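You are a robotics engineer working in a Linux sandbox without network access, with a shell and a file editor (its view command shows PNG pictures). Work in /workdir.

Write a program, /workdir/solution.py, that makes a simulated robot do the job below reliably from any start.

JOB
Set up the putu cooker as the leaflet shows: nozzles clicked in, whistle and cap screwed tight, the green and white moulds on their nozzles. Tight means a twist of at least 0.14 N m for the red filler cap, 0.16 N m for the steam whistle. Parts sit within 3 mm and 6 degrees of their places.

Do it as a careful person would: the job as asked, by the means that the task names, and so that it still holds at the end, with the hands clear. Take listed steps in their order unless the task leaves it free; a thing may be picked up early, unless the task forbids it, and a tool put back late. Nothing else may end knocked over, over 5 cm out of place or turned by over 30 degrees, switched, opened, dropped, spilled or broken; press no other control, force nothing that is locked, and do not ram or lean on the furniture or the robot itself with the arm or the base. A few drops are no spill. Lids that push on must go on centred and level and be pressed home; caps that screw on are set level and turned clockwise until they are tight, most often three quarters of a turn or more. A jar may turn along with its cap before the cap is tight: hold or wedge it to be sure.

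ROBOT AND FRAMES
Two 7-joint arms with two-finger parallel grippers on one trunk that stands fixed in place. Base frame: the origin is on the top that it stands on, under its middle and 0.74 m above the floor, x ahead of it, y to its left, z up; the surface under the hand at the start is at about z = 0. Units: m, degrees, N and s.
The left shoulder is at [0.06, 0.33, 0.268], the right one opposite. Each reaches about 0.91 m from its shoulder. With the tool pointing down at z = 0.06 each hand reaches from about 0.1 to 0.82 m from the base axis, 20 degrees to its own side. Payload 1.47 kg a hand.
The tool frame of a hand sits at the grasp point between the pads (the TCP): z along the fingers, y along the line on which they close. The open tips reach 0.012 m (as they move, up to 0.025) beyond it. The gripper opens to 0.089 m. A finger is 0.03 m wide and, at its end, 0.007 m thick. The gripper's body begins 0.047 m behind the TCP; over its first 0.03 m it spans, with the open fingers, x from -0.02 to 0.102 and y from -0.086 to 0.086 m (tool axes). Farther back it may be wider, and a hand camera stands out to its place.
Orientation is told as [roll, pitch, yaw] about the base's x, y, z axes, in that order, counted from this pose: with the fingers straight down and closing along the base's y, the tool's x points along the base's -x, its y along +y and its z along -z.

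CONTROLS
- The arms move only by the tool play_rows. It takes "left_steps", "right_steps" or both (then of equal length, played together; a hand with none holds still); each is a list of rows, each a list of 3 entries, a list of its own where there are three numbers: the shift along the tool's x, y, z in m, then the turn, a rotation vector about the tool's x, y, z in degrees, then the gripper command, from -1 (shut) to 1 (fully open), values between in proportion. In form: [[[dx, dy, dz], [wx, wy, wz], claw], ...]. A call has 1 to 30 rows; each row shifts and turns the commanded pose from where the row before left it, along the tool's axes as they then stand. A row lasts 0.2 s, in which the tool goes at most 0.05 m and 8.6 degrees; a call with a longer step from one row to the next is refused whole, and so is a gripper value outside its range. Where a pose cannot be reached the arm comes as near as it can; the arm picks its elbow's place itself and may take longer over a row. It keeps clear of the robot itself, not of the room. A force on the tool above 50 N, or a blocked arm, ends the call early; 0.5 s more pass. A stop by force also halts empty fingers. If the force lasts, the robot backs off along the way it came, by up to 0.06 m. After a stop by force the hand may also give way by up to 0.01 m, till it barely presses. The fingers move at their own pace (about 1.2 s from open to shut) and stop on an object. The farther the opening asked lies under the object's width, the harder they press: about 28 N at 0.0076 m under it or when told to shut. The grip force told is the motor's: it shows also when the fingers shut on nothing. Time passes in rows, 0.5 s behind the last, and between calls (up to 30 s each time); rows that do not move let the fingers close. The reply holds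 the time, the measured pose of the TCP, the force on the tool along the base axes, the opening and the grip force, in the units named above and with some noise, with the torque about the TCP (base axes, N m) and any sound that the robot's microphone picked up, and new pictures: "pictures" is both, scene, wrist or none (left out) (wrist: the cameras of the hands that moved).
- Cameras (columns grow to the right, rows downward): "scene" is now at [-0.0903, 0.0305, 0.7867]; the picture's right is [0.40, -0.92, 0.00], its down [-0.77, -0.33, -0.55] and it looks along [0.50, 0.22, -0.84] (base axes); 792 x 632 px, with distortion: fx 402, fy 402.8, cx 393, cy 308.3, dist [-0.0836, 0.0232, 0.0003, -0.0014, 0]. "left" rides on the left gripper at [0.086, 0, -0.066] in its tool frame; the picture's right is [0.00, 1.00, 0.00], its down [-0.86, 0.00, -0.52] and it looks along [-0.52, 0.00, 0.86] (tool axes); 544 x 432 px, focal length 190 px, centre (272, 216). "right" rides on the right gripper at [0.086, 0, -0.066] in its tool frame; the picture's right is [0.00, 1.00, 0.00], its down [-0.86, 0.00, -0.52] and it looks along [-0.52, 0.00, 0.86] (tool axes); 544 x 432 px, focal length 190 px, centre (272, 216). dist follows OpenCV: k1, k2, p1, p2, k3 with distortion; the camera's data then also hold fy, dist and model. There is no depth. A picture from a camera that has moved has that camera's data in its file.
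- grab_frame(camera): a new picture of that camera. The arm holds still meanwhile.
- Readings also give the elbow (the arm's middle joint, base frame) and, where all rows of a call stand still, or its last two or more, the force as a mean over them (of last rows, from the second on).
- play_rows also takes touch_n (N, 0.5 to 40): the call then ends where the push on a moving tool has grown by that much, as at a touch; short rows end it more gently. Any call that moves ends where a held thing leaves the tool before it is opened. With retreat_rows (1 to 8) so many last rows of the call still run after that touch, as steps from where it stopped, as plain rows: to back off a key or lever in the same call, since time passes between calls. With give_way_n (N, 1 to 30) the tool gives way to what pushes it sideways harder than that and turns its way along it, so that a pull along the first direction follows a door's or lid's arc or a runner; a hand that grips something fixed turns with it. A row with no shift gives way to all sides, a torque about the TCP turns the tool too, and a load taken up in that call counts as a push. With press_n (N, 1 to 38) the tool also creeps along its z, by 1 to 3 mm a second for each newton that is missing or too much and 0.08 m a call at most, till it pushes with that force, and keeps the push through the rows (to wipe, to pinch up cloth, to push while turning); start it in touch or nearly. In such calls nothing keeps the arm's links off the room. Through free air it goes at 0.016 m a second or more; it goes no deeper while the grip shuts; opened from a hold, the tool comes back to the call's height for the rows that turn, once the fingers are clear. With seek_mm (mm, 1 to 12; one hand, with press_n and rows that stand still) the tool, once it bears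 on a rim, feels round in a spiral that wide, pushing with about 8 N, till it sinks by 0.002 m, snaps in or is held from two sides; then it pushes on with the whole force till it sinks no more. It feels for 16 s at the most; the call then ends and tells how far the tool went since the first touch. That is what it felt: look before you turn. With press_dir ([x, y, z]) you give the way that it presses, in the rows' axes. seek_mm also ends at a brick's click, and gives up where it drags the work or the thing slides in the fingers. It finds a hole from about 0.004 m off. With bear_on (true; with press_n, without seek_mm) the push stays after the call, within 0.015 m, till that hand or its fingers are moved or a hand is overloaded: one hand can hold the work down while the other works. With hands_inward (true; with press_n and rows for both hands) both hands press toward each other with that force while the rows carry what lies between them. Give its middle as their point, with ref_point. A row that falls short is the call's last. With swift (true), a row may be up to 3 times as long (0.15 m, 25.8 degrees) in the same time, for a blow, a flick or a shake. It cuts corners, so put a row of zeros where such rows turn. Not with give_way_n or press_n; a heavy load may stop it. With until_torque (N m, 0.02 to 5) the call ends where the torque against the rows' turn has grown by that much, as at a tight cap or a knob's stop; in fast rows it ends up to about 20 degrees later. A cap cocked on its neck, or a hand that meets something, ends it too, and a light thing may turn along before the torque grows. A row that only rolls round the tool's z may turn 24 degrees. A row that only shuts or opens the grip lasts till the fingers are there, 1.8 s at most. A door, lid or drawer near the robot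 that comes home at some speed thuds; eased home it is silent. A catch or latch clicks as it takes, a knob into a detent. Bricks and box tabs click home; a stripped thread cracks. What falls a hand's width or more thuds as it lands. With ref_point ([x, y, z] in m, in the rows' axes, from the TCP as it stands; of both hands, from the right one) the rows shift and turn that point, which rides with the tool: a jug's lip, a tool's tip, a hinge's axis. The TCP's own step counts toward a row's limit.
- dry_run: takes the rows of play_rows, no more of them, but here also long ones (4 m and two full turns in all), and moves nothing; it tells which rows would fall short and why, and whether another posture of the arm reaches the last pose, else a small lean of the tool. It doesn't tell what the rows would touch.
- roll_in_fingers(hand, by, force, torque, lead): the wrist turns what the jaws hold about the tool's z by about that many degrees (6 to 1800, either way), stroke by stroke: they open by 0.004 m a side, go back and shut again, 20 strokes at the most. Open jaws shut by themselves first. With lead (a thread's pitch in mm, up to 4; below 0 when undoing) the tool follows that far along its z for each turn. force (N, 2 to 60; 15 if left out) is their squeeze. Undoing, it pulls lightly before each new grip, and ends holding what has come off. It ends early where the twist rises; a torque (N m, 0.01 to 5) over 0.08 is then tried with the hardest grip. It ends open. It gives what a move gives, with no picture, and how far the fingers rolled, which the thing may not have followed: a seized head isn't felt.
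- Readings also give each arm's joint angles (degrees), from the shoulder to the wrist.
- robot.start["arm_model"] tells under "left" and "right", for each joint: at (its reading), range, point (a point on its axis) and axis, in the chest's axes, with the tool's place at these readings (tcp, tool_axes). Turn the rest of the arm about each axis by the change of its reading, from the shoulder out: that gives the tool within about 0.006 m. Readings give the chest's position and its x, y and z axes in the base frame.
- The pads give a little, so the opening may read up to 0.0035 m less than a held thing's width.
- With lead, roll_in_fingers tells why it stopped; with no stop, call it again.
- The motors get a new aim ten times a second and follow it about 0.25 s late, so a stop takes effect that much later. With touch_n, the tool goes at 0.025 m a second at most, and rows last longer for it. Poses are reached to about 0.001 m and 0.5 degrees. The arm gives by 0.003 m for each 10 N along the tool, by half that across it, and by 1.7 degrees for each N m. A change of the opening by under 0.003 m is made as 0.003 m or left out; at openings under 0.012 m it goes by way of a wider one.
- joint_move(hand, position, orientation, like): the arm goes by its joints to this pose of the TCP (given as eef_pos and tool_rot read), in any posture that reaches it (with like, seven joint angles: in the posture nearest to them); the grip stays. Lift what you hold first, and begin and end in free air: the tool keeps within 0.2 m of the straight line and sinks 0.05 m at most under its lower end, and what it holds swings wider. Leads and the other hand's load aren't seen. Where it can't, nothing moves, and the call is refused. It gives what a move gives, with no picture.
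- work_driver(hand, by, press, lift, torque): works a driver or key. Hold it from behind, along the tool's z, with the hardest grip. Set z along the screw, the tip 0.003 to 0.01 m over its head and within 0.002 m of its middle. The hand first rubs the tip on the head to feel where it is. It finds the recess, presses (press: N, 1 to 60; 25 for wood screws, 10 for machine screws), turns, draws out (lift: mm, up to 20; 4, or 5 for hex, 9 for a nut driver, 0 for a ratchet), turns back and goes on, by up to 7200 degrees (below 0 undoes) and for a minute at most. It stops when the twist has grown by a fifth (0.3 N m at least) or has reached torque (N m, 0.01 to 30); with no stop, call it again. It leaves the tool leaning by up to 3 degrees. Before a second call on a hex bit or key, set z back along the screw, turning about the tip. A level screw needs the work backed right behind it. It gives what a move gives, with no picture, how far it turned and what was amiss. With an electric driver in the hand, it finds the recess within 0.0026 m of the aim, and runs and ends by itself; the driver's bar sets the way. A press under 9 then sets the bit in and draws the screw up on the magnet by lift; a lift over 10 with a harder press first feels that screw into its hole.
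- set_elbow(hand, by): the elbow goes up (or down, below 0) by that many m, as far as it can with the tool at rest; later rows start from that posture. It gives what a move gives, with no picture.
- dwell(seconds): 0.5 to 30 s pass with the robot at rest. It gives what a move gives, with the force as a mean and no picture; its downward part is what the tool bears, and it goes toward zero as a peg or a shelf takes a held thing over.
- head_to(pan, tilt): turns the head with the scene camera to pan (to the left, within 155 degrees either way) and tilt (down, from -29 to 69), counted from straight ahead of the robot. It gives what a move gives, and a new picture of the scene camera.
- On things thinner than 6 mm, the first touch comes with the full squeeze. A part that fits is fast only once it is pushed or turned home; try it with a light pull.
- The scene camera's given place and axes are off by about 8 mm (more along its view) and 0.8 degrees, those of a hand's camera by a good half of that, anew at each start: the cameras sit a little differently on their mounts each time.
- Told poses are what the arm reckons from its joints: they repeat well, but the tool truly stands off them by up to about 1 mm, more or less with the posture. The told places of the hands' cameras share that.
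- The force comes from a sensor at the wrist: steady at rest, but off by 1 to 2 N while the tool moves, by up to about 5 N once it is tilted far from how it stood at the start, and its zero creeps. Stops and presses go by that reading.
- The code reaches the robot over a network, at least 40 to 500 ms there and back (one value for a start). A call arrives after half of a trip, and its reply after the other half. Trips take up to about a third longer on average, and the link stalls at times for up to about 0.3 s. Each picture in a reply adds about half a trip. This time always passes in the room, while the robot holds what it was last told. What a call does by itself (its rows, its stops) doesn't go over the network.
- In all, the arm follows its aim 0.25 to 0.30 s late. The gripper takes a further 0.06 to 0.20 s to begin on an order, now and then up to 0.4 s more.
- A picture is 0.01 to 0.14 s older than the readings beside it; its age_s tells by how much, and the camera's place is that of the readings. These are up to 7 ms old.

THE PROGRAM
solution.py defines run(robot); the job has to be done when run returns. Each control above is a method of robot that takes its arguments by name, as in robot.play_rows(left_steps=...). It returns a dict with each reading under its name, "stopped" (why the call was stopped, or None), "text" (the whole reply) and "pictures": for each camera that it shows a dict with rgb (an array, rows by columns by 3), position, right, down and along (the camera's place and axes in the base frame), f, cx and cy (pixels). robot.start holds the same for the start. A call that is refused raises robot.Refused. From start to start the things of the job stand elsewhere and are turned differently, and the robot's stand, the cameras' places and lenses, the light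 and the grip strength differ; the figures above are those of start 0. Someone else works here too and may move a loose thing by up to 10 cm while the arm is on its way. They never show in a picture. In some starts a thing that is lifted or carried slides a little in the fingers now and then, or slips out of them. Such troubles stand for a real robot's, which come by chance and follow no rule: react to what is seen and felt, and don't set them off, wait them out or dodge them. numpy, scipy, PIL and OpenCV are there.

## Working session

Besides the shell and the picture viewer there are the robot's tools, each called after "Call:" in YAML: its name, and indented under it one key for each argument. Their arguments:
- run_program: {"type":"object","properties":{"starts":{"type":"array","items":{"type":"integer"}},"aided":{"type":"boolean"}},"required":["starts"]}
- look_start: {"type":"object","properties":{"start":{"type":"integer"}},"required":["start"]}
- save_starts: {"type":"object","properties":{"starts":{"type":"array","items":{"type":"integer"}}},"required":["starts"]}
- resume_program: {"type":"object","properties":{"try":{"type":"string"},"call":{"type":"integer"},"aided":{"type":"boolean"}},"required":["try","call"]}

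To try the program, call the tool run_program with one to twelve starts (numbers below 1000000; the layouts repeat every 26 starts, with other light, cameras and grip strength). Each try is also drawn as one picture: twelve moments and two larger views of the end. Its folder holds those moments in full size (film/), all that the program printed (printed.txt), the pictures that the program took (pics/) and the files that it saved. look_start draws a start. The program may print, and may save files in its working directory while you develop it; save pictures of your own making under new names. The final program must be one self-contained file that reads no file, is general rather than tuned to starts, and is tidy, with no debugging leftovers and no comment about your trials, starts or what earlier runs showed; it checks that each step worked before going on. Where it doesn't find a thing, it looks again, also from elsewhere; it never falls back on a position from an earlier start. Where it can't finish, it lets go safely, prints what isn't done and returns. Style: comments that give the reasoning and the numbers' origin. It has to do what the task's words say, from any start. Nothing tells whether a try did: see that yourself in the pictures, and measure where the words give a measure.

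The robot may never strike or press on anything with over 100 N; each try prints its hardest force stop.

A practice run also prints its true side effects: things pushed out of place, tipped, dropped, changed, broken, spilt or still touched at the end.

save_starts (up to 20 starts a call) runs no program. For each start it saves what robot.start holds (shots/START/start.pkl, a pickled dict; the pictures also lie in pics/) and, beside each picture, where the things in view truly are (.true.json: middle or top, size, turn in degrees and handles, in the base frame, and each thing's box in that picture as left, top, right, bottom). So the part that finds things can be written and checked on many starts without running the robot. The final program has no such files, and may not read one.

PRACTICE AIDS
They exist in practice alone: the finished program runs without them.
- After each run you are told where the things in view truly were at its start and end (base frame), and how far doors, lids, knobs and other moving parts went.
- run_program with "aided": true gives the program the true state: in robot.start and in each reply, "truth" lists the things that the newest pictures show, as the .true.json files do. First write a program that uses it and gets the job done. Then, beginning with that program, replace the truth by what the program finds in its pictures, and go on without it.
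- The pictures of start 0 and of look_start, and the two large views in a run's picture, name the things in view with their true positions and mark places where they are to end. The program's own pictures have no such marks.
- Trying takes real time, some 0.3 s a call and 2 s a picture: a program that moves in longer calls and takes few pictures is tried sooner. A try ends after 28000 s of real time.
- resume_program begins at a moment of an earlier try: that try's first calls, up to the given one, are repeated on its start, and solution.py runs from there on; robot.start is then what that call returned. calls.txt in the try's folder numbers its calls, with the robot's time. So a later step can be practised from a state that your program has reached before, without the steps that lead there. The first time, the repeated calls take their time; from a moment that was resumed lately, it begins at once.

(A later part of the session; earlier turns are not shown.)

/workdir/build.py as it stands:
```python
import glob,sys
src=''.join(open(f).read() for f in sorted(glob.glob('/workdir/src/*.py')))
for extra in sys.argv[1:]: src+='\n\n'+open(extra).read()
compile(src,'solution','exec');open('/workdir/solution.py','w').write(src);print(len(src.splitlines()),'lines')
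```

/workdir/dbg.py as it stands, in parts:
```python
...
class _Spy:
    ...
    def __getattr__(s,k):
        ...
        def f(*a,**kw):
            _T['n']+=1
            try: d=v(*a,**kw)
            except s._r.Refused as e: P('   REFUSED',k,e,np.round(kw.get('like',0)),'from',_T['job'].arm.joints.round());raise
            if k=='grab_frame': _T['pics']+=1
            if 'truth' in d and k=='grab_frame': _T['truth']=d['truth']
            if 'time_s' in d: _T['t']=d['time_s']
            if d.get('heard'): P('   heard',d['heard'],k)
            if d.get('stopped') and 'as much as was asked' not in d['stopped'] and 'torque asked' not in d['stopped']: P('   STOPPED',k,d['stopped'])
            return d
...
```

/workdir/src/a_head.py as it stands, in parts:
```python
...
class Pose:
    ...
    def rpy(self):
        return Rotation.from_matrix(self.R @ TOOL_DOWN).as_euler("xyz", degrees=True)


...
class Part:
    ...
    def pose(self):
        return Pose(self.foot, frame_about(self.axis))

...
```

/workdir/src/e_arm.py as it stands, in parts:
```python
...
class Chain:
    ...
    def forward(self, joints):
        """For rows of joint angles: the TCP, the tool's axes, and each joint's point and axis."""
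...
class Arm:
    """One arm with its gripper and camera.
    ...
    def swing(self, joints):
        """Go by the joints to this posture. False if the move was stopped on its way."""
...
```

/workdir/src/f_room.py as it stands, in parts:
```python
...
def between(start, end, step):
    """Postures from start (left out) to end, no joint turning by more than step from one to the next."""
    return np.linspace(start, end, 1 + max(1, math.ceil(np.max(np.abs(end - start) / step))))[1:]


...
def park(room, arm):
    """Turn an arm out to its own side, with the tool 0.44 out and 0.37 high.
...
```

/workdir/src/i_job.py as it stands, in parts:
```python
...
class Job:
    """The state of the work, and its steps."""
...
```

Call:
run_program:
  starts: [0,2,4,12]
  aided: true

```text
start 0: the program ran to its end; ended at 1169 s after 546 calls; force stops 0; side effects: none; picture: runs/022_start0/film.png
truly, at the start (base frame, m): putu boiler middle [0.381, 0.149, 0.052], turned 88.0 degrees; bamboo mould of green dough middle [0.38, -0.069, 0.042], turned -86.0 degrees; bamboo mould of white dough middle [0.46, -0.064, 0.042], turned -86.0 degrees; bamboo mould of white dough middle [0.465, -0.143, 0.042], turned -86.0 degrees; bamboo mould of green dough middle [0.386, -0.149, 0.042], turned -86.0 degrees; steam nozzle middle [0.405, 0.365, 0.029], turned 83.0 degrees; steam nozzle middle [0.473, 0.493, 0.029], turned 93.0 degrees; steam nozzle middle [0.212, 0.463, 0.029], turned 90.0 degrees; steam nozzle middle [0.32, 0.544, 0.029], turned 48.0 degrees; red filler cap middle [0.305, 0.46, 0.019], turned -83.0 degrees; steam whistle middle [0.195, 0.531, 0.021], turned 69.0 degrees; packed snack box middle [0.651, 0.4, 0.229], turned -90.0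 degrees; nozzle board middle [0.329, 0.47, 0.012], turned -95.0 degrees; packed snack box middle [0.655, 0.596, 0.174], turned -87.0 degrees; packed snack box middle [0.661, 0.398, 0.174], turned -92.0 degrees; mould tray middle [0.423, -0.106, 0.007], turned -86.0 degrees
truly, at the end (base frame, m): putu boiler middle [0.381, 0.149, 0.052], turned 88.0 degrees; bamboo mould of green dough middle [0.341, 0.15, 0.14], turned -27.0 degrees; bamboo mould of white dough middle [0.339, 0.079, 0.14], turned 109.0 degrees; bamboo mould of white dough middle [0.421, 0.148, 0.14], turned -131.0 degrees; bamboo mould of green dough middle [0.42, 0.076, 0.14], turned -131.0 degrees; steam nozzle middle [0.339, 0.079, 0.106], turned -67.0 degrees; steam nozzle middle [0.421, 0.148, 0.106], turned -14.0 degrees; steam nozzle middle [0.341, 0.151, 0.106], turned 90.0 degrees; steam nozzle middle [0.419, 0.076, 0.106], turned -104.0 degrees; red filler cap middle [0.426, 0.22, 0.094], turned -127.0 degrees; steam whistle middle [0.339, 0.223, 0.121], turned 175.0 degrees; red checked towel middle [0.101, -0.532, 0.023], its own corners [[0.197, -0.478, 0.01], [0.129, -0.556, 0.001], [0.009, -0.62, 0.001], [0.134, -0.478, 0.02]], 20% lying open

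start 2: the program ran to its end; ended at 967 s after 500 calls; force stops 0; side effects: none; picture: runs/022_start2/film.png
truly, at the start (base frame, m): putu boiler middle [0.344, 0.082, 0.052], turned -93.0 degrees; bamboo mould of green dough middle [0.383, -0.127, 0.042], turned -91.0 degrees; bamboo mould of white dough middle [0.463, -0.129, 0.042], turned -91.0 degrees; bamboo mould of white dough middle [0.461, -0.209, 0.042], turned -91.0 degrees; bamboo mould of green dough middle [0.381, -0.207, 0.042], turned -91.0 degrees; steam nozzle middle [0.336, 0.276, 0.029], turned 94.0 degrees; steam nozzle middle [0.237, 0.369, 0.029], turned 165.0 degrees; steam nozzle middle [0.203, 0.258, 0.029], turned 65.0 degrees; red filler cap middle [0.486, 0.438, 0.017], turned -71.0 degrees; steam whistle middle [0.455, 0.26, 0.021], turned -35.0 degrees; packed snack box middle [0.651, 0.35, 0.229], turned -90.0 degrees; packed snack box middle [0.661, 0.348, 0.174], turned -92.0 degrees; packed snack box middle [0.655, 0.546, 0.174], turned -87.0 degrees; nozzle board middle [0.335, 0.375, 0.012], turned -90.0 degrees; packed snack box middle [0.66, 0.404, 0.028], turned -92.0 degrees; leaflet middle [0.642, -0.075, 0.133], turned -94.0 degrees
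truly, at the end (base frame, m): putu boiler middle [0.344, 0.082, 0.052], turned -93.0 degrees; bamboo mould of green dough middle [0.383, -0.127, 0.042], turned -91.0 degrees; bamboo mould of white dough middle [0.389, 0.151, 0.14], turned -76.0 degrees; bamboo mould of white dough middle [0.461, -0.209, 0.042], turned -91.0 degrees; bamboo mould of green dough middle [0.381, -0.207, 0.042], turned -91.0 degrees; steam nozzle middle [0.388, 0.151, 0.106], turned -131.0 degrees; steam nozzle middle [0.237, 0.369, 0.029], turned 165.0 degrees; steam nozzle middle [0.203, 0.257, 0.029], turned 66.0 degrees; red filler cap middle [0.297, 0.012, 0.094], turned -154.0 degrees; steam whistle middle [0.384, 0.007, 0.121], turned -96.0 degrees; red checked towel middle [0.101, -0.582, 0.023], its own corners [[0.197, -0.528, 0.01], [0.129, -0.606, 0.001], [0.009, -0.67, 0.001], [0.134, -0.528, 0.02]], 20% lying open
refused a move: it found no way there; nothing moved; trying again
nozzle: the robot refused a move: it found no way there; nothing moved; trying again
nozzle: the robot refused a move: it found no way there; nothing moved; trying again
nozzle: the robot refused a move: it found no way there; nothing moved; trying again
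nozzle: the robot refused a move: it found no way there; nothing moved; trying again
nozzle: the robot refused a move: it found no way there; nothing moved; trying again
nozzle: the robot refused a move: it found no way there; nothing moved; trying again
nozzle: the robot refused a move: it found no way there; nothing moved; trying again
nozzle: the robot refused a move: it found no way there; nothing moved; trying again
nozzle: the robot refused a move: it found no way there; nothing moved; trying again
nozzle: the robot refused a move: it found no way there; nothing moved; trying again
nozzle: the robot refused a move: it found no way there; nothing moved; trying again
nozzle: the robot refused a move: it found no way there; nothing moved; trying again
nozzle: the robot refused a move: it found no way there; nothing moved; trying again
nozzle: the robot refused a move: it found no way there; nothing moved; trying again
nozzle: the robot refused a move: it found no way there; nothing moved; trying again
nozzle: the robot refused a move: it found no way there; nothing moved; trying again
nozzle: the robot refused a move: it found no way there; nothing moved; trying again
nozzle: the robot refused a move: it found no way there; nothing moved; trying again
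nozzle: the robot refused a move: it found no way there; nothing moved; trying again
nozzle: the robot refused a move: it found no way there; nothing moved; trying again
nozzle: the robot refused a move: it found no way there; nothing moved; trying again
nozzle: the robot refused a move: it found no way there; nothing moved; trying again
nozzle: the robot refused a move: it found no way there; nothing moved; trying again
nozzle: the robot refused a move: it found no way there; nothing moved; trying again
not done: the nozzle at [0.   0.04] from the boiler's middle
not done: the nozzle at [-0.072 -0.04 ] from the boiler's middle
not done: the nozzle at [ 0.   -0.04] from the boiler's middle
not done: the green mould at [0.   0.04] from the boiler's middle
not done: the green mould at [-0.072 -0.04 ] from the boiler's middle
not done: the white mould at [ 0.   -0.04] from the boiler's middle

start 4: the program ran to its end; ended at 1467 s after 732 calls; force stops 0; side effects: none; picture: runs/022_start4/film.png
truly, at the start (base frame, m): putu boiler middle [0.377, 0.131, 0.052], turned -93.0 degrees; bamboo mould of green dough middle [0.405, -0.084, 0.042], turned -92.0 degrees; bamboo mould of white dough middle [0.485, -0.086, 0.042], turned -92.0 degrees; bamboo mould of white dough middle [0.482, -0.166, 0.042], turned -92.0 degrees; bamboo mould of green dough middle [0.402, -0.163, 0.042], turned -92.0 degrees; steam nozzle middle [0.449, 0.524, 0.029], turned -126.0 degrees; steam nozzle middle [0.427, 0.41, 0.029], turned 98.0 degrees; steam nozzle middle [0.458, 0.332, 0.029], turned 123.0 degrees; steam nozzle middle [0.197, 0.62, 0.016], turned -76.0 degrees; red filler cap middle [0.326, 0.308, 0.019], turned 83.0 degrees; steam whistle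 middle [0.18, 0.387, 0.016], turned -156.0 degrees; leaflet middle [0.648, 0.023, 0.133], turned -90.0 degrees; packed snack box middle [0.651, 0.4, 0.229], turned -90.0 degrees; packed snack box middle [0.654, 0.596, 0.174], turned -87.0 degrees; packed snack box middle [0.661, 0.398, 0.174], turned -92.0 degrees; nozzle board middle [0.335, 0.425, 0.012], turned -90.0 degrees
truly, at the end (base frame, m): putu boiler middle [0.378, 0.131, 0.052], turned -93.0 degrees; bamboo mould of green dough middle [0.418, 0.128, 0.14], turned 149.0 degrees; bamboo mould of white dough middle [0.422, 0.201, 0.14], turned -2.0 degrees; bamboo mould of white dough middle [0.339, 0.132, 0.14], turned 43.0 degrees; bamboo mould of green dough middle [0.342, 0.205, 0.14], turned 43.0 degrees; steam nozzle middle [0.341, 0.205, 0.106], turned -67.0 degrees; steam nozzle middle [0.418, 0.129, 0.106], turned 54.0 degrees; steam nozzle middle [0.421, 0.201, 0.106], turned 167.0 degrees; steam nozzle middle [0.338, 0.133, 0.106], turned 54.0 degrees; red filler cap middle [0.332, 0.061, 0.094], turned -141.0 degrees; steam whistle middle [0.419, 0.057, 0.121], turned 98.0 degrees; red checked towel middle [0.101, -0.531, 0.023], its own corners [[0.197, -0.478, 0.01], [0.129, -0.556, 0.001], [0.009, -0.62, 0.001], [0.134, -0.478, 0.02]], 20% lying open
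whistle: there is no free way for the arm; trying again
whistle: there is no free way for the arm; trying again
whistle: there is no free way for the arm; trying again
whistle: there is no free way for the arm; trying again
whistle: there is no free way for the arm; trying again
whistle: there is no free way for the arm; trying again
whistle: there is no free way for the arm; trying again
whistle: there is no free way for the arm; trying again
whistle: there is no free way for the arm; trying again
whistle: there is no free way for the arm; trying again
whistle: there is no free way for the arm; trying again
whistle: there is no free way for the arm; trying again
whistle: there is no free way for the arm; trying again
whistle: there is no free way for the arm; trying again
whistle: there is no free way for the arm; trying again
whistle: there is no free way for the arm; trying again
whistle: there is no free way for the arm; trying again
whistle: there is no free way for the arm; trying again
whistle: there is no free way for the arm; trying again

start 12: the program ran to its end; ended at 949 s after 541 calls; force stops 0; side effects: putu nozzle3 is still touched; picture: runs/022_start12/film.png
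truly, at the start (base frame, m): putu boiler middle [0.39, 0.049, 0.052], turned -90.0 degrees; bamboo mould of green dough middle [0.386, -0.178, 0.042], turned -93.0 degrees; bamboo mould of white dough middle [0.465, -0.182, 0.042], turned -93.0 degrees; bamboo mould of white dough middle [0.461, -0.262, 0.042], turned -93.0 degrees; bamboo mould of green dough middle [0.381, -0.258, 0.042], turned -93.0 degrees; steam nozzle middle [0.425, 0.367, 0.029], turned 14.0 degrees; steam nozzle middle [0.359, 0.239, 0.029], turned -8.0 degrees; steam nozzle middle [0.302, 0.32, 0.027], turned 33.0 degrees; steam nozzle middle [0.178, 0.419, 0.019], turned 49.0 degrees; red filler cap middle [0.498, 0.276, 0.017], turned 56.0 degrees; steam whistle middle [0.375, 0.304, 0.021], turned -97.0 degrees; packed snack box middle [0.651, 0.3, 0.229], turned -90.0 degrees; packed snack box middle [0.661, 0.298, 0.174], turned -92.0 degrees; nozzle board middle [0.342, 0.335, 0.012], turned -85.0 degrees; packed snack box middle [0.654, 0.496, 0.174], turned -87.0 degrees; leaflet middle [0.655, -0.105, 0.133], turned -90.0 degrees
truly, at the end (base frame, m): putu boiler middle [0.39, 0.048, 0.052], turned -90.0 degrees; bamboo mould of green dough middle [0.386, -0.178, 0.042], turned -93.0 degrees; bamboo mould of white dough middle [0.465, -0.182, 0.042], turned -93.0 degrees; bamboo mould of white dough middle [0.461, -0.262, 0.042], turned -93.0 degrees; bamboo mould of green dough middle [0.381, -0.258, 0.042], turned -93.0 degrees; steam nozzle middle [0.35, 0.121, 0.106], turned 119.0 degrees; steam nozzle middle [0.43, 0.12, 0.106], turned 128.0 degrees; steam nozzle middle [0.43, 0.048, 0.106], turned 109.0 degrees; steam nozzle middle [0.468, 0.668, 0.371], turned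 39.0 degrees; red filler cap middle [0.348, -0.023, 0.094], turned -73.0 degrees; steam whistle middle [0.435, -0.024, 0.121], turned -83.0 degrees; packed snack box middle [0.659, 0.685, 0.229], turned -87.0 degrees; packed snack box middle [0.659, 0.689, 0.174], turned -88.0 degrees; packed snack box middle [0.654, 0.496, 0.174], turned -87.0 degrees; packed snack box middle [0.662, 0.683, 0.083], turned -88.0 degrees; red checked towel middle [0.101, -0.631, 0.023], its own corners [[0.197, -0.578, 0.01], [0.129, -0.656, 0.001], [0.009, -0.72, 0.001], [0.134, -0.578, 0.02]], 20% lying open
ld: the robot refused a move: it found no way there; nothing moved; trying again
green mould: the robot refused a move: it found no way there; nothing moved; trying again
green mould: the robot refused a move: it found no way there; nothing moved; trying again
green mould: the robot refused a move: it found no way there; nothing moved; trying again
green mould: the robot refused a move: it found no way there; nothing moved; trying again
green mould: the robot refused a move: it found no way there; nothing moved; trying again
green mould: the robot refused a move: it found no way there; nothing moved; trying again
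green mould: the robot refused a move: it found no way there; nothing moved; trying again
green mould: the robot refused a move: it found no way there; nothing moved; trying again
green mould: the robot refused a move: it found no way there; nothing moved; trying again
green mould: the robot refused a move: it found no way there; nothing moved; trying again
green mould: the robot refused a move: it found no way there; nothing moved; trying again
green mould: the robot refused a move: it found no way there; nothing moved; trying again
green mould: the robot refused a move: it found no way there; nothing moved; trying again
green mould: the robot refused a move: it found no way there; nothing moved; trying again
green mould: the robot refused a move: it found no way there; nothing moved; trying again
green mould: the robot refused a move: it found no way there; nothing moved; trying again
green mould: the robot refused a move: it found no way there; nothing moved; trying again
laying it aside: the robot refused a move: it found no way there; nothing moved; trying again
laying it aside: the robot refused a move: it found no way there; nothing moved; trying again
laying it aside: the robot refused a move: it found no way there; nothing moved; trying again
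withdrawing: the robot refused a move: it found no way there; nothing moved; trying again
withdrawing: the robot refused a move: it found no way there; nothing moved; trying again
withdrawing: the robot refused a move: it found no way there; nothing moved; trying again
not done: the nozzle at [ 0.   -0.04] from the boiler's middle
not done: the white mould at [-0.072  0.04 ] from the boiler's middle
not done: the green mould at [0.   0.04] from the boiler's middle
not done: the green mould at [-0.072 -0.04 ] from the boiler's middle
not done: the white mould at [ 0.   -0.04] from the boiler's middle
```

```bash
cd /workdir; for s in 2 12; do echo == $s; grep -n -B12 -m3 REFUSED runs/022_start$s/log.txt | cut -c1-230; grep REFUSED runs/022_start$s/log.txt | cut -d' ' -f4- | cut -c60-200| sort | uniq -c | sort -rn | head -8; done
```

```text
== 2
2-[35 p13 66s] survey B[0.3447 0.0824] -93.46 err[0.7 0.4] back 0.545 tray [ 0.4216 -0.1667  0.    ] 10 [('green mould', [0.381, -0.205, 0.042], 0), ('green mould', [0.383, -0.125, 0.042], 0), ('white mould', [0.463, -0.128, 0.041
3-[46 p16 86s] found cap [0.4851 0.438  0.0174] 30 err[-0.9 -0.   0.4] tilt 30.3/30
4-[53 p17 99s]  closed left w 0.0364 pitch 70 cost 1.1 lean 41 [-15.  21.   9. 161.  18. -44. -15.]
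5-[53 p17 99s] SETBACK cap there is no free way for the arm @ ['deliver', 'travel']
6-[53 p17 99s] SETBACK cap there is no free way for the arm @ ['deliver', 'travel']
7-[53 p17 99s] SETBACK cap there is no free way for the arm @ ['deliver', 'travel']
8-[53 p17 99s] SETBACK cap there is no free way for the arm @ ['deliver', 'travel']
9-[53 p17 99s] SETBACK cap there is no free way for the arm @ ['deliver', 'travel']
10-[53 p17 99s] SETBACK cap there is no free way for the arm @ ['deliver', 'travel']
11-[53 p17 99s] SETBACK cap there is no free way for the arm @ ['deliver', 'travel']
12-[53 p17 99s] SETBACK cap there is no free way for the arm @ ['deliver', 'travel']
13-[53 p17 99s] SETBACK cap there is no free way for the arm @ ['deliver', 'travel']
14:[55 p17 123s]    REFUSED joint_move it found no way there; nothing moved [  11.  -19.    4.  159.   88.   21. -102.] from [-30. -13.  33. 158.  64. -11. -52.]
--
43-[247 p41 633s] found nozzle [0.3361 0.2761 0.0291] 0 err[0.1 0.1 0.1] tilt 0.0/0
44-[254 p42 647s]  closed left w 0.0227 pitch 0 cost 0.33 lean 0 [  9. -15.   3. 167.   1.  28. 115.]
45-[259 p43 656s]  sight () True score 0.93 dfoot [ 0.3 -0.2  0.3] dpitch 0.5 err[0.8 0.8 0.5] tilt 0.5/0 B[0.3438 0.082 ] -93.68 err[-0.2 -0. ]
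46-[261 p43 660s]   touch 3 False foot 0.0976 [-0.1 -0.2 -0.5]
47-[262 p43 663s]   touch 15 False foot 0.0921 [0.2 0.8 1.3]
48-[269 p45 674s]  inspect nozzle 0.0923 score 0.9 err[0.3 0.4 0.1] tilt 0.0/0 B[0.3438 0.0821] -93.67 err[-0.2  0.1]
49-[277 p46 693s]   touch 20 False foot 0.0921 [-0.6  2.6  2.4]
50-[278 p46 698s]    heard snap play_rows
51-[278 p46 698s]   touch 30 False foot 0.0879 [0.  3.2 3.2]
52-[285 p48 709s]  inspect nozzle 0.0876 score 0.84 err[0.3 0.3 0.4] tilt 0.0/0 B[0.3438 0.082 ] -93.65 err[-0.2  0. ]
53-[294 p51 722s] found nozzle [0.2035 0.2581 0.0287] 0 err[ 0.5  0.1 -0.3] tilt 0.0/0
54-[306 p52 744s]  closed left w 0.0232 pitch 0 cost 0.33 lean 0 [ -27.  -14.   44.  162. -160.  -30.   29.]
55:[311 p52 750s]    REFUSED joint_move it found no way there; nothing moved [ 14. -35.  15. 126. -63.  23. -48.] from [  2. -35.  22. 126. -95. -11. -24.]
56-[311 p52 750s] SETBACK nozzle the robot refused a move: it found no way there; nothing moved @ ['deliver', 'travel', '<genexpr>', 'swing']
57:[312 p52 750s]    REFUSED joint_move it found no way there; nothing moved [  2. -35.  15. 126. -64.  23. -24.] from [  2. -35.  22. 126. -95. -11. -24.]
     22 [  2. -35.  15. 126. -64.  23. -24.] from [  2. -35.  22. 126. -95. -11. -24.]
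      6 [  6. -32.  18. 141. -79. -12.  -0.] from [  -8.  -34.   27.  135. -119.  -46.   12.]
      5 [  6. -32.  18. 141. -79. -12.   5.] from [  -8.  -34.   27.  135. -119.  -46.   12.]
      4 [ 11. -27.  18. 137. -79. -14.  45.] from [  -5.  -31.   27.  132. -119.  -47.   30.]
      4 [ 11. -27.  18. 137. -79. -14.  35.] from [  -5.  -31.   27.  132. -119.  -47.   30.]
      4 [  6. -32.  18. 141. -79. -12. -15.] from [  -8.  -34.   27.  135. -119.  -46.   12.]
      3 [ 11. -27.  18. 137. -79. -14.  40.] from [  -5.  -31.   27.  132. -119.  -47.   30.]
      2 [ 11. -27.  18. 137. -79. -14.  50.] from [  -5.  -31.   27.  132. -119.  -47.   30.]
== 12
48-[360 p66 809s] found nozzle [0.4251 0.3667 0.0287] 0 err[ 0.1 -0.3 -0.3] tilt 0.0/0
49-[367 p67 822s]  closed left w 0.023 pitch 0 cost 0.33 lean 0 [  -5.    0.   -1.  150.    0.   29. -171.]
50-[372 p68 829s]  sight () True score 0.89 dfoot [-0.1 -0.1  0.2] dpitch -0.5 err[ 0.1 -0.1  0.5] tilt 0.4/0 B[0.3899 0.0483] -89.92 err[-0.1 -0.7]
51-[374 p68 833s]   touch 3 False foot 0.0966 [ 0.4 -0.3 -0.8]
52-[375 p68 836s]   touch 15 True foot 0.0921 [-3.2  2.6 12.3]
53-[383 p70 848s]  inspect nozzle 0.0918 score 0.69 err[-0.2  0.3 -0.4] tilt 0.0/2 B[0.3899 0.0484] -89.98 err[-0.1 -0.6]
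54-[390 p71 863s]   touch 20 False foot 0.0919 [-0.2 -0.4  0.6]
55-[391 p71 867s]    heard snap play_rows
56-[391 p71 867s]   touch 30 False foot 0.0881 [-0.2  0.4  0.5]
57-[397 p73 875s]  inspect nozzle 0.0873 score 0.71 err[ 0.2 -0.6  0.1] tilt 0.0/0 B[0.3901 0.0484] -90.05 err[0.1 0.4]
58-[405 p76 888s] found nozzle [0.1781 0.4189 0.0189] 0 err[ 0.1 -0.1 -0.1] tilt 0.0/0
59-[415 p77 906s]  closed left w 0.023 pitch 0 cost 0.33 lean 0 [ -93.  -15.   44.  165. -157.  -27.  125.]
60:[420 p77 912s]    REFUSED joint_move it found no way there; nothing moved [ -9. -35.  15. 126. -62.  23.  75.] from [-38. -35.  23. 125. -96. -13.  94.]
61-[420 p77 912s] SETBACK nozzle the robot refused a move: it found no way there; nothing moved @ ['deliver', 'travel', '<genexpr>', 'swing']
62:[421 p77 912s]    REFUSED joint_move it found no way there; nothing moved [-10. -35.  16. 125. -64.  22.  63.] from [-38. -35.  23. 125. -96. -13.  94.]
63-[421 p77 912s] SETBACK nozzle the robot refused a move: it found no way there; nothing moved @ ['deliver', 'travel', '<genexpr>', 'swing']
64:[422 p77 912s]    REFUSED joint_move it found no way there; nothing moved [-10. -35.  16. 125. -64.  22.  78.] from [-38. -35.  23. 125. -96. -13.  94.]
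     23 [-50. -34.  20. 126. -76. -11.  54.] from [ -50.  -34.   27.  127. -101.  -45.   54.]
     16 [-48. -34.  20. 126. -74. -11.  67.] from [-48. -34.  26. 127. -98. -44.  67.]
      9 [-38. -35.  16. 125. -64.  22.  94.] from [-38. -35.  23. 125. -96. -13.  94.]
      8 [-29. -35.  21. 126. -75. -12.  -2.] from [ -51.  -35.   28.  127. -100.  -46.   40.]
      5 [-29. -35.  21. 126. -75. -12.  70.] from [ -51.  -35.   28.  127. -100.  -46.   40.]
      4 [-29. -35.  21. 126. -75. -12.   2.] from [ -51.  -35.   28.  127. -100.  -46.   40.]
      4 [-28. -34.  20. 126. -74. -11.  31.] from [-48. -34.  26. 127. -98. -44.  67.]
      3 [-10. -35.  16. 125. -64.  22.  78.] from [-38. -35.  23. 125. -96. -13.  94.]
```

```bash
cd /workdir && cut -c1-210 runs/022_start0/log.txt | head -48; echo; uniq -f3 -c runs/022_start4/log.txt | cut -c1-210 | sed -n 3,50p
```

```text
[24 p9 37s] calibrate left True [ 0.0012 -0.0031 -0.0009 -0.0024 -0.0032 -0.0024]
[32 p13 58s] survey B[0.3814 0.1491] 87.96 err[0.4 0.1] back 0.547 tray [ 0.4224 -0.106   0.    ] 10 [('green mould', [0.385, -0.148, 0.041], 0), ('green mould', [0.38, -0.068, 0.04], 0), ('white mould', [0.46,
[39 p16 69s] found cap [0.3055 0.4606 0.0185] 0 err[ 0.5  0.6 -0.5] tilt 0.0/0
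[47 p17 87s]  closed left w 0.0364 pitch 0 cost 0.57 lean 0 [-29. -13.   1. 168.   0.  25.  77.]
[52 p18 95s]  sight () True score 1.0 dfoot [-0.3  0.   0.2] dpitch -0.8 err[-0.1 -0.3 -0.1] tilt 0.8/0 B[0.3813 0.1491] 87.83 err[0.3 0.1]
[54 p18 99s]   touch 3 False foot 0.0927 [ 1.8  0.8 -1.5]
[62 p20 111s]  inspect cap 0.0927 score 0.92 err[-0.3  0.5 -0.2] tilt 0.0/0 B[0.3812 0.149 ] 87.98 err[ 0.2 -0. ]
[86 p21 230s]  rolled 862 62 [0.4261 0.2192 0.1141] True
[88 p21 246s]  rolled 1 1 [0.4261 0.2193 0.1138] True
[96 p23 257s]  inspect cap 0.0852 score 0.95 err[-0.1  0.3 -0.7] tilt 0.0/0 B[0.3813 0.1489] 87.94 err[ 0.3 -0.1]
[111 p29 281s] found whistle [0.1499 0.5656 0.0112] 97 err[-0.1  0.6  0.2] tilt 96.6/96
[119 p30 296s]  closed left w 0.0155 pitch 70 cost 1.07 lean 27 [-57.   4.  -6. 148.  -8.  53.  -8.]
[125 p31 304s]  sight () True score None dfoot [-0.1  0.  -0. ] dpitch 0.0 err[-0.4 -0.2  1.2] tilt 0.1/1 B[0.3804 0.149 ] 87.67 err[-0.6 -0. ]
[127 p31 308s]   touch 3 False foot 0.0956 [ 1.1  0.7 -0.2]
[136 p33 320s]  inspect whistle 0.0958 score 0.95 err[-0.3 -0.1  0.7] tilt 0.0/0 B[0.3813 0.1493] 87.95 err[0.3 0.3]
[163 p34 457s]  rolled 1062 62 [0.3386 0.2231 0.118 ] True
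[165 p34 473s]  rolled 1 1 [0.3385 0.2229 0.1189] True
[173 p36 484s]  inspect whistle 0.0919 score 0.91 err[-0.5 -0.   0.8] tilt 0.0/0 B[0.381  0.1494] 87.92 err[0.  0.4]
[182 p39 497s] found nozzle [0.4051 0.3655 0.0282] 0 err[ 0.1  0.5 -0.8] tilt 0.0/0
[191 p40 518s]  closed left w 0.0228 pitch 0 cost 0.33 lean 0 [  -3.   -3.   -3.  154.   -0.   28. -156.]
[197 p41 529s]  sight () True score 0.94 dfoot [-0.3  0.   0.1] dpitch -0.6 err[-0.1 -0.5 -0.4] tilt 0.5/0 B[0.3811 0.1493] 87.98 err[0.1 0.3]
[199 p41 532s]   touch 3 False foot 0.0969 [ 0.4  0.2 -0.4]
[200 p41 536s]   touch 15 False foot 0.0918 [0.9 0.8 0.1]
[207 p43 546s]  inspect nozzle 0.0918 score 0.85 err[-0.1 -0.  -0.4] tilt 0.0/1 B[0.3814 0.1495] 88.00 err[0.4 0.5]
[214 p44 560s]   touch 20 False foot 0.0931 [0.6 0.4 0. ]
[215 p44 563s]    heard snap play_rows
[215 p44 563s]   touch 30 False foot 0.0929 [ 0.7  0.2 -0.1]
[216 p44 568s]   touch 39 False foot 0.0885 [0.  0.3 2.6]
[223 p46 580s]  inspect nozzle 0.0866 score 0.87 err[-0.3  0.1 -0.6] tilt 0.0/1 B[0.3813 0.1496] 87.92 err[0.3 0.6]
[245 p52 617s] found nozzle [0.2121 0.4634 0.0287] 0 err[ 0.1  0.4 -0.3] tilt 0.0/0
[253 p53 635s]  closed left w 0.0232 pitch -10 cost 0.48 lean 10 [-32. -32.  -3. 177. -16.  40. -51.]
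[257 p54 639s]  sight () True score 0.67 dfoot [ 0.2 -0.1  0.3] dpitch -0.1 err[-0.6  0.1 -0.1] tilt 0.1/1 B[0.3812 0.1498] 87.94 err[0.2 0.8]
[259 p54 643s]   touch 3 False foot 0.0945 [ 1.1 -0.4 -5.1]
[260 p54 646s]   touch 15 True foot 0.0925 [-4.4 -0.1  7.6]
[267 p56 655s]  inspect nozzle 0.0919 score 0.68 err[-0.5  0.8 -0.3] tilt 0.0/3 B[0.3815 0.1494] 88.02 err[0.5 0.4]
[273 p57 668s]    heard snap play_rows
[273 p57 668s]   touch 20 False foot 0.0887 [0.7 0.8 0. ]
[279 p59 678s]  inspect nozzle 0.0866 score 0.82 err[ 0.1 -0.1 -0.6] tilt 0.0/0 B[0.3811 0.1495] 87.92 err[0.1 0.5]
[288 p62 692s] found nozzle [0.3195 0.5441 0.0286] 0 err[-0.5  0.1 -0.4] tilt 0.0/0
[295 p63 706s]  closed left w 0.0228 pitch 0 cost 0.33 lean 0 [ -37.   -4.   -3.  156.   -0.   28. -129.]
[301 p64 717s]  sight () True score 0.84 dfoot [-0.2 -0.   0.1] dpitch -0.5 err[-0.2 -0.1  0.2] tilt 0.7/0 B[0.3815 0.1494] 87.96 err[0.5 0.4]
[303 p64 721s]   touch 3 False foot 0.0948 [ 1.2  0.  -4.9]
[304 p64 723s]   touch 15 True foot 0.0926 [-4.5  3.9  8.7]
[313 p66 735s]  inspect nozzle 0.0923 score 0.85 err[-0.3  0.1  0.1] tilt 0.0/0 B[0.3812 0.1495] 87.99 err[0.2 0.5]
[320 p67 750s]   touch 20 False foot 0.0922 [ 0.4  0.5 -0.3]
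[321 p67 754s]    heard snap play_rows
[321 p67 754s]   touch 30 False foot 0.0888 [0.  1.2 1.1]
[330 p69 768s]  inspect nozzle 0.087 score 0.91 err[-0.4  0.2 -0.2] tilt 0.0/0 B[0.3812 0.1496] 87.94 err[0.2 0.6]

      1 [46 p16 78s] found cap [0.3262 0.308  0.0184] 0 err[ 0.2 -0.  -0.6] tilt 0.0/0
      1 [56 p17 97s]  closed left w 0.0365 pitch 0 cost 0.57 lean 0 [  1. -15.   4. 170.   2.  26. 108.]
      1 [61 p18 102s]  sight () True score 1.0 dfoot [-0.4  0.1  0.1] dpitch -0.3 err[ 0.8 -0.   0. ] tilt 0.3/0 B[0.3774 0.1315] -92.30 err[0.4 0.5]
      1 [63 p18 106s]   touch 3 False foot 0.0931 [-0.3  0.6  0.7]
      1 [70 p20 116s]  inspect cap 0.0928 score 0.9 err[ 0.4 -0.5 -0. ] tilt 0.0/0 B[0.3772 0.1317] -92.29 err[-0.8  0.7]
      1 [95 p21 243s]  rolled 901 1 [0.3324 0.062  0.1146] True
      1 [97 p21 257s]  rolled 1 1 [0.3324 0.0612 0.1145] True
      1 [104 p23 267s]  inspect cap 0.0853 score 0.94 err[ 0.2 -0.4 -0.6] tilt 0.0/0 B[0.377  0.1318] -92.30 err[0.  0.8]
      1 [116 p26 285s] found whistle [0.1808 0.3869 0.0167] 83 err[ 0.8 -0.1  0.7] tilt 83.4/83
      1 [117 p26 289s] SETBACK whistle there is no free way for the arm @ ['pick_up', 'come_over', 'travel']
      1 [124 p29 299s] found whistle [0.1807 0.3869 0.0166] 82 err[ 0.7 -0.1  0.6] tilt 82.5/83
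      1 [125 p29 301s] SETBACK whistle there is no free way for the arm @ ['pick_up', 'come_over', 'travel']
      1 [132 p32 311s] found whistle [0.1807 0.3868 0.0162] 82 err[ 0.7 -0.2  0.2] tilt 82.2/83
      1 [133 p32 312s] SETBACK whistle there is no free way for the arm @ ['pick_up', 'come_over', 'travel']
      1 [140 p35 324s] found whistle [0.1805 0.3869 0.0165] 82 err[ 0.5 -0.1  0.5] tilt 82.2/83
      1 [141 p35 325s] SETBACK whistle there is no free way for the arm @ ['pick_up', 'come_over', 'travel']
      1 [148 p38 335s] found whistle [0.1809 0.387  0.0169] 84 err[0.9 0.  0.9] tilt 84.1/83
      1 [149 p38 338s] SETBACK whistle there is no free way for the arm @ ['pick_up', 'come_over', 'travel']
      1 [156 p41 348s] found whistle [0.1807 0.387  0.0165] 84 err[0.7 0.  0.5] tilt 83.6/83
      1 [157 p41 351s] SETBACK whistle there is no free way for the arm @ ['pick_up', 'come_over', 'travel']
      1 [163 p44 359s] found whistle [0.1805 0.3869 0.0164] 84 err[ 0.5 -0.1  0.4] tilt 84.2/83
      1 [164 p44 362s] SETBACK whistle there is no free way for the arm @ ['pick_up', 'come_over', 'travel']
      1 [170 p47 371s] found whistle [0.1807 0.387  0.0167] 84 err[ 0.7 -0.   0.7] tilt 83.8/83
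      1 [171 p47 374s] SETBACK whistle there is no free way for the arm @ ['pick_up', 'come_over', 'travel']
      1 [177 p50 383s] found whistle [0.1808 0.3871 0.0165] 83 err[0.8 0.1 0.5] tilt 83.3/83
      1 [178 p50 386s] SETBACK whistle there is no free way for the arm @ ['pick_up', 'come_over', 'travel']
      1 [185 p53 395s] found whistle [0.1809 0.3869 0.0168] 83 err[ 0.9 -0.1  0.8] tilt 83.4/83
      1 [186 p53 399s] SETBACK whistle there is no free way for the arm @ ['pick_up', 'come_over', 'travel']
      1 [193 p56 409s] found whistle [0.1807 0.387  0.0166] 84 err[0.7 0.  0.6] tilt 83.5/83
      1 [194 p56 413s] SETBACK whistle there is no free way for the arm @ ['pick_up', 'come_over', 'travel']
      1 [200 p59 421s] found whistle [0.1806 0.3871 0.0169] 84 err[0.6 0.1 0.9] tilt 83.6/83
      1 [201 p59 424s] SETBACK whistle there is no free way for the arm @ ['pick_up', 'come_over', 'travel']
      1 [208 p62 434s] found whistle [0.1807 0.3872 0.017 ] 84 err[0.7 0.2 1. ] tilt 84.4/83
      1 [209 p62 438s] SETBACK whistle there is no free way for the arm @ ['pick_up', 'come_over', 'travel']
      1 [216 p65 449s] found whistle [0.1806 0.387  0.0164] 84 err[ 0.6 -0.   0.4] tilt 84.1/83
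      1 [217 p65 452s] SETBACK whistle there is no free way for the arm @ ['pick_up', 'come_over', 'travel']
      1 [223 p68 461s] found whistle [0.1808 0.3871 0.0167] 83 err[0.8 0.1 0.7] tilt 83.0/83
      1 [224 p68 462s] SETBACK whistle there is no free way for the arm @ ['pick_up', 'come_over', 'travel']
      1 [230 p71 471s] found whistle [0.1806 0.387  0.0167] 84 err[ 0.6 -0.   0.7] tilt 83.9/83
      1 [231 p71 474s] SETBACK whistle there is no free way for the arm @ ['pick_up', 'come_over', 'travel']
      1 [238 p74 485s] found whistle [0.1807 0.3869 0.0167] 84 err[ 0.7 -0.1  0.7] tilt 83.6/83
      1 [239 p74 488s] SETBACK whistle there is no free way for the arm @ ['pick_up', 'come_over', 'travel']
      1 [246 p77 498s] found whistle [0.1807 0.3871 0.0168] 84 err[0.7 0.1 0.8] tilt 83.8/83
      1 [247 p77 502s] SETBACK whistle there is no free way for the arm @ ['pick_up', 'come_over', 'travel']
      1 [253 p80 510s] found whistle [0.1807 0.3869 0.0164] 83 err[ 0.7 -0.1  0.4] tilt 83.5/83
      1 [254 p80 513s] SETBACK whistle there is no free way for the arm @ ['pick_up', 'come_over', 'travel']
      1 [260 p83 523s] found whistle [0.1809 0.387  0.017 ] 83 err[0.9 0.  1. ] tilt 83.4/83
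      1 [269 p84 537s]  closed left w 0.0159 pitch -30 cost 1.55 lean 53 [ 21.   3.  -2. 162. -26.  66. 172.]
```

```bash
cd /workdir && cat > x4.py <<'EOF'
def run(robot):
    job=Job(robot);arm=job.arm=job.arms[0];park(job.room,job.arms[1]);ch=arm.chain
    np.set_printoptions(precision=0,suppress=True,linewidth=200)
    def go(j,quiet=False):
        j=np.array(j,float);a=arm.joints
        try: arm.swing(j)
        except Setback as e:
            p=ch.forward(np.linspace(a,j,20))[0]
            print('  REF',a,'->',j,'z %.2f %.2f min %.2f'%(p[0,2],p[-1,2],p[:,2].min()),'rpy',ch.pose(j).rpy());return False
        if np.abs(arm.joints-j).max()>3: print('  other',j,arm.joints)
        return True
    def path(name,stops,step=(60,30,60,30,45,40,120)):
        ok=all(go(l) for b in stops for l in between(arm.joints,np.array(b,float),np.array(step)));print(name,ok,arm.joints);return ok
    def home():
        if not path(' home',[[0,-35,0,124,0,91,0]]):
            for st in ((20,)*7,(90,)*7,(400,)*7):
                if path(' home'+str(st[0]),[[0,-35,0,124,0,91,0]],st): return
    N=[0,-35,0,124,0,91,0];F=[0,-35,44,128,-160,-80,0]
    home()
    path('diag',[F]);path('diag back',[N]);home()
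    path('diag fine',[F],(15,)*7);path('diag fine back',[N],(15,)*7);home()
    for j5 in (-30,-150,-90):
        path(f'cross at {j5}',[[0,-35,0,124,j5,20,0],[0,-35,0,124,j5,-20,0],F]);path(' back',[[0,-35,0,124,j5,-20,0],[0,-35,0,124,j5,20,0],N]);home()
    path('diag j3=0',[[0,-35,0,128,-160,-80,0]]);path(' back',[N]);home()
    path('one',[F],(400,)*7);path(' back',[N],(400,)*7);home()
    path('two',[F],(90,)*7);path(' back',[N],(90,)*7);home()
EOF
python3 build.py x4.py
```

```text
1981 lines
```

Call:
run_program:
  starts: [2]
  aided: true

```text
start 2: the program ran to its end; ended at 163 s after 101 calls; force stops 0; side effects: none; picture: runs/023_start2/film.png
truly, at the start (base frame, m): putu boiler middle [0.344, 0.082, 0.052], turned -93.0 degrees; bamboo mould of green dough middle [0.383, -0.127, 0.042], turned -91.0 degrees; bamboo mould of white dough middle [0.463, -0.129, 0.042], turned -91.0 degrees; bamboo mould of white dough middle [0.461, -0.209, 0.042], turned -91.0 degrees; bamboo mould of green dough middle [0.381, -0.207, 0.042], turned -91.0 degrees; steam nozzle middle [0.336, 0.276, 0.029], turned 94.0 degrees; steam nozzle middle [0.237, 0.369, 0.029], turned 165.0 degrees; steam nozzle middle [0.203, 0.258, 0.029], turned 65.0 degrees; red filler cap middle [0.486, 0.438, 0.017], turned -71.0 degrees; steam whistle middle [0.455, 0.26, 0.021], turned -35.0 degrees; packed snack box middle [0.651, 0.35, 0.229], turned -90.0 degrees; packed snack box middle [0.661, 0.348, 0.174], turned -92.0 degrees; packed snack box middle [0.655, 0.546, 0.174], turned -87.0 degrees; nozzle board middle [0.335, 0.375, 0.012], turned -90.0 degrees; packed snack box middle [0.66, 0.404, 0.028], turned -92.0 degrees; leaflet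 middle [0.642, -0.075, 0.133], turned -94.0 degrees
truly, at the end (base frame, m): putu boiler middle [0.344, 0.082, 0.052], turned -93.0 degrees; bamboo mould of green dough middle [0.383, -0.127, 0.042], turned -91.0 degrees; bamboo mould of white dough middle [0.463, -0.129, 0.042], turned -91.0 degrees; bamboo mould of white dough middle [0.461, -0.209, 0.042], turned -91.0 degrees; bamboo mould of green dough middle [0.381, -0.207, 0.042], turned -91.0 degrees; steam nozzle middle [0.336, 0.276, 0.029], turned 94.0 degrees; steam nozzle middle [0.237, 0.369, 0.029], turned 165.0 degrees; steam nozzle middle [0.203, 0.258, 0.029], turned 65.0 degrees; red filler cap middle [0.486, 0.438, 0.017], turned -71.0 degrees; steam whistle middle [0.455, 0.26, 0.021], turned -35.0 degrees; packed snack box middle [0.651, 0.35, 0.229], turned -90.0 degrees; packed snack box middle [0.661, 0.348, 0.174], turned -92.0 degrees; nozzle board middle [0.335, 0.375, 0.012], turned -90.0 degrees; red checked towel middle [0.101, -0.582, 0.023], its own corners [[0.197, -0.528, 0.01], [0.129, -0.606, 0.001], [0.009, -0.67, 0.001], [0.134, -0.528, 0.02]], 20% lying open; packed snack box middle [0.655, 0.546, 0.174], turned -87.0 degrees
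 home True [ -1. -35.   0. 124.   0.  91.  -0.]
diag True [  -0.  -35.   44.  128. -160.  -80.   -0.]
  other [ -0. -35.  26. 126. -96. -12.  -0.] [ -0. -35.  26. 126. -99. -11.   3.]
diag back True [  0. -35.  -0. 124.   0.  91.  -0.]
 home True [  0. -35.  -0. 124.   0.  91.  -0.]
diag fine True [   1.  -35.   44.  128. -160.  -80.    0.]
diag fine back True [  0. -35.   0. 124.  -0.  91.   0.]
 home True [  0. -35.  -0. 124.  -0.  91.   0.]
cross at -30 True [  -0.  -35.   44.  128. -160.  -80.   -0.]
 back True [  0. -35.   0. 124.  -0.  91.   0.]
 home True [  0. -35.   0. 124.  -0.  91.   0.]
  other [   1.  -35.   -1.  124. -150.    0.   -0.] [   3.  -35.   -3.  125. -147.    1.   -5.]
  other [   0.  -35.    0.  124. -150.  -20.    0.] [  -2.  -35.   -0.  125. -144.  -20.   -7.]
cross at -150 True [   1.  -35.   44.  128. -160.  -80.    0.]
  other [   0.  -35.    0.  124. -150.  -20.    0.] [  -2.  -35.    0.  125. -145.  -20.   -5.]
  other [  -1.  -35.    0.  124. -148.   -0.   -2.] [   1.  -35.   -2.  125. -144.   -0.   -7.]
 back True [  0. -35.  -0. 124.  -0.  91.   0.]
 home True [  0. -35.  -0. 124.  -0.  91.   0.]
cross at -90 True [  -0.  -35.   44.  128. -160.  -80.    0.]
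 back True [ -0. -35.   0. 124.   0.  91.   0.]
 home True [ -0. -35.   0. 124.   0.  91.  -0.]
diag j3=0 True [  -1.  -35.    0.  128. -159.  -80.   -1.]
  other [ -1. -35.   0. 127. -96. -12.  -1.] [   2.  -35.   -2.  126. -100.  -11.    3.]
 back True [  0. -35.  -0. 124.   0.  91.  -0.]
 home True [  0. -35.  -0. 124.   0.  91.  -0.]
one True [  -0.  -35.   44.  128. -160.  -80.   -0.]
 back True [  0. -35.  -0. 124.  -0.  91.   0.]
 home True [  0. -35.  -0. 124.  -0.  91.   0.]
two True [   0.  -35.   44.  128. -160.  -80.   -0.]
 back True [  0. -35.  -0. 124.   0.  91.   0.]
 home True [  0. -35.  -0. 124.  -0.  91.   0.]
```

```bash
cd /workdir && grep -v SETBACK runs/022_start2/log.txt | sed -n '/311 p52/,$p' | sed 's/REFUSED joint_move it found no way there; nothing moved/R/' | uniq -f3 | cut -c1-150 | head -40; grep -v SETBACK runs/022_start2/log.txt | sed -n 4,12p | cut -c1-200; sed -n 305,313p runs/022_start2/calls.txt
```

```text
[311 p52 750s]    R [ 14. -35.  15. 126. -63.  23. -48.] from [  2. -35.  22. 126. -95. -11. -24.]
[312 p52 750s]    R [  2. -35.  15. 126. -64.  23. -24.] from [  2. -35.  22. 126. -95. -11. -24.]
[338 p52 765s]   touch 3 False foot 0.01 [0.2 0.5 1.3]
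[340 p52 768s]  relayed [0.2033 0.2577 0.0288] 0
[352 p55 784s] found nozzle [0.2032 0.2577 0.0291] 0 err[ 0.2 -0.3  0.1] tilt 0.0/0
[364 p56 806s]  closed left w 0.0232 pitch 0 cost 0.33 lean 0 [ -26.  -14.   43.  162. -160.  -30.   28.]
[368 p56 811s]    R [  6. -32.  18. 141. -79. -12.  -0.] from [  -8.  -34.   27.  135. -119.  -46.   12.]
[369 p56 811s]    R [  6. -32.  18. 141. -79. -12.   5.] from [  -8.  -34.   27.  135. -119.  -46.   12.]
[370 p56 811s]    R [  6. -32.  18. 141. -79. -12.  -5.] from [  -8.  -34.   27.  135. -119.  -46.   12.]
[371 p56 811s]    R [  6. -32.  18. 141. -79. -12.  -0.] from [  -8.  -34.   27.  135. -119.  -46.   12.]
[372 p56 811s]    R [  6. -32.  18. 141. -79. -12.  -5.] from [  -8.  -34.   27.  135. -119.  -46.   12.]
[373 p56 811s]    R [  6. -32.  18. 141. -79. -12. -15.] from [  -8.  -34.   27.  135. -119.  -46.   12.]
[374 p56 811s]    R [  6. -32.  18. 141. -79. -12.   5.] from [  -8.  -34.   27.  135. -119.  -46.   12.]
[375 p56 811s]    R [  6. -32.  18. 141. -79. -12.  25.] from [  -8.  -34.   27.  135. -119.  -46.   12.]
[376 p56 811s]    R [  6. -32.  18. 141. -79. -12.   5.] from [  -8.  -34.   27.  135. -119.  -46.   12.]
[377 p56 811s]    R [  6. -32.  18. 141. -79. -12. -20.] from [  -8.  -34.   27.  135. -119.  -46.   12.]
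[378 p56 811s]    R [  6. -32.  18. 141. -79. -12.   5.] from [  -8.  -34.   27.  135. -119.  -46.   12.]
[379 p56 811s]    R [  6. -32.  18. 141. -79. -12.  -0.] from [  -8.  -34.   27.  135. -119.  -46.   12.]
[381 p56 811s]    R [  6. -32.  18. 141. -79. -12. -20.] from [  -8.  -34.   27.  135. -119.  -46.   12.]
[382 p56 811s]    R [  6. -32.  18. 141. -79. -12. -15.] from [  -8.  -34.   27.  135. -119.  -46.   12.]
[383 p56 811s]    R [  6. -32.  18. 141. -79. -12.  20.] from [  -8.  -34.   27.  135. -119.  -46.   12.]
[384 p56 811s]    R [  6. -32.  18. 141. -79. -12.  -0.] from [  -8.  -34.   27.  135. -119.  -46.   12.]
[385 p56 811s]    R [  6. -32.  18. 141. -79. -12.  10.] from [  -8.  -34.   27.  135. -119.  -46.   12.]
[386 p56 811s]    R [  6. -32.  18. 141. -79. -12.   5.] from [  -8.  -34.   27.  135. -119.  -46.   12.]
[387 p56 811s]    R [  6. -32.  18. 141. -79. -12. -15.] from [  -8.  -34.   27.  135. -119.  -46.   12.]
[389 p56 811s]    R [  6. -32.  18. 141. -79. -12.  -0.] from [  -8.  -34.   27.  135. -119.  -46.   12.]
[390 p56 811s]    R [  6. -32.  18. 141. -79. -12. -25.] from [  -8.  -34.   27.  135. -119.  -46.   12.]
[394 p56 823s]   touch 3 False foot 0.011 [0.4 0.  0.6]
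[396 p56 826s]  relayed [0.2034 0.2575 0.0298] 0
[408 p59 843s] found nozzle [0.2032 0.2577 0.0292] 0 err[ 0.2 -0.3  0.2] tilt 0.0/0
[420 p60 864s]  closed left w 0.0232 pitch 0 cost 0.33 lean 0 [ -26.  -14.   44.  162. -160.  -30.   30.]
[424 p60 869s]    R [ 12. -28.  18. 137. -79. -13.  35.] from [  -5.  -31.   27.  132. -119.  -47.   30.]
[425 p60 869s]    R [ 11. -27.  18. 137. -79. -14.  35.] from [  -5.  -31.   27.  132. -119.  -47.   30.]
[426 p60 869s]    R [ 11. -27.  18. 137. -79. -14.  30.] from [  -5.  -31.   27.  132. -119.  -47.   30.]
[427 p60 869s]    R [ 11. -27.  18. 137. -79. -14.  40.] from [  -5.  -31.   27.  132. -119.  -47.   30.]
[428 p60 869s]    R [ 11. -27.  18. 137. -79. -14.  45.] from [  -5.  -31.   27.  132. -119.  -47.   30.]
[429 p60 869s]    R [ 11. -27.  18. 137. -79. -14.  20.] from [  -5.  -31.   27.  132. -119.  -47.   30.]
[430 p60 869s]    R [ 11. -27.  18. 137. -79. -14.  15.] from [  -5.  -31.   27.  132. -119.  -47.   30.]
[431 p60 869s]    R [ 11. -27.  18. 137. -79. -14.  45.] from [  -5.  -31.   27.  132. -119.  -47.   30.]
[432 p60 869s]    R [ 11. -27.  18. 137. -79. -14.  60.] from [  -5.  -31.   27.  132. -119.  -47.   30.]
[53 p17 99s]  closed left w 0.0364 pitch 70 cost 1.1 lean 41 [-15.  21.   9. 161.  18. -44. -15.]
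[55 p17 123s]    REFUSED joint_move it found no way there; nothing moved [  11.  -19.    4.  159.   88.   21. -102.] from [-30. -13.  33. 158.  64. -11. -52.]
[64 p18 137s]  sight () True score 0.88 dfoot [-0.3  0.1  0.1] dpitch -0.4 err[ 0.3 -1.4  1. ] tilt 0.5/1 B[0.3445 0.0805] -93.52 err[ 0.5 -1.5]
[66 p18 141s]   touch 3 False foot 0.0938 [0.6 0.1 1.3]
[75 p20 153s]  inspect cap 0.0931 score 0.92 err[0.3 0.8 0.3] tilt 0.0/0 B[0.3447 0.082 ] -93.61 err[0.7 0. ]
[99 p21 276s]  rolled 901 1 [0.298  0.0126 0.1145] True
[101 p21 290s]  rolled 1 1 [0.2982 0.0124 0.1144] True
[108 p23 302s]  inspect cap 0.0854 score 0.95 err[ 0.1  0.6 -0.5] tilt 0.0/0 B[0.3446 0.0818] -93.64 err[ 0.6 -0.2]
[121 p26 322s] found whistle [0.4554 0.2606 0.0217] 99 err[0.4 0.6 0.7] tilt 99.2/99
305 743.7 s play_rows
306 745.2 s joint_move
307 746.6 s joint_move
308 748.2 s joint_move
309 750.0 s joint_move
310 756.9 s joint_move
311 758.4 s joint_move
312 759.7 s joint_move
313 761.0 s joint_move
```

```bash
cd /workdir && sed -i "s/except s._r.Refused as e: P(/except s._r.Refused as e: _T['n']-=1;P(/" dbg.py && cat > x4.py <<'EOF'
def run(robot):
    arm=Arm(robot,'left');ch=arm.chain
    np.set_printoptions(precision=0,suppress=True,linewidth=200)
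    S0=arm.joints.copy();print(S0,arm.width)
    def go(j):
        j=np.array(j,float);a=arm.joints;p=ch.forward(np.linspace(a,j,20))[0]
        try: arm.swing(j);ok=True
        except Setback as e: ok=False
        print('ok ' if ok else 'REF',a,'->',j,'z %.2f %.2f min %.2f'%(p[0,2],p[-1,2],p[:,2].min()),'rpy',ch.pose(j).rpy(),arm.joints-j if ok and np.abs(arm.joints-j).max()>3 else '');return ok
    for j in ([2,-35,15,126,-64,23,-24],[2,-35,22,126,-64,23,-24],[2,-35,15,126,-95,-11,-24],[2,-35,22,126,-95,23,-24],[2,-35,22,126,-64,-11,-24],[2,-35,20,126,-85,0,-24],[2,-35,8,125,-32,57,-24],[2,-35,0,124,0,91,-24],[2,-35,15,126,-64,23,0],[2,-35,15,126,-64,23,90],[2,-35,15,126,-64,23,-120]):
        if go(j) and not go(S0):
            if not(go([2,-35,44,128,-160,-80,0]) and go(S0)): break
EOF
python3 build.py x4.py
```

```text
1967 lines
```

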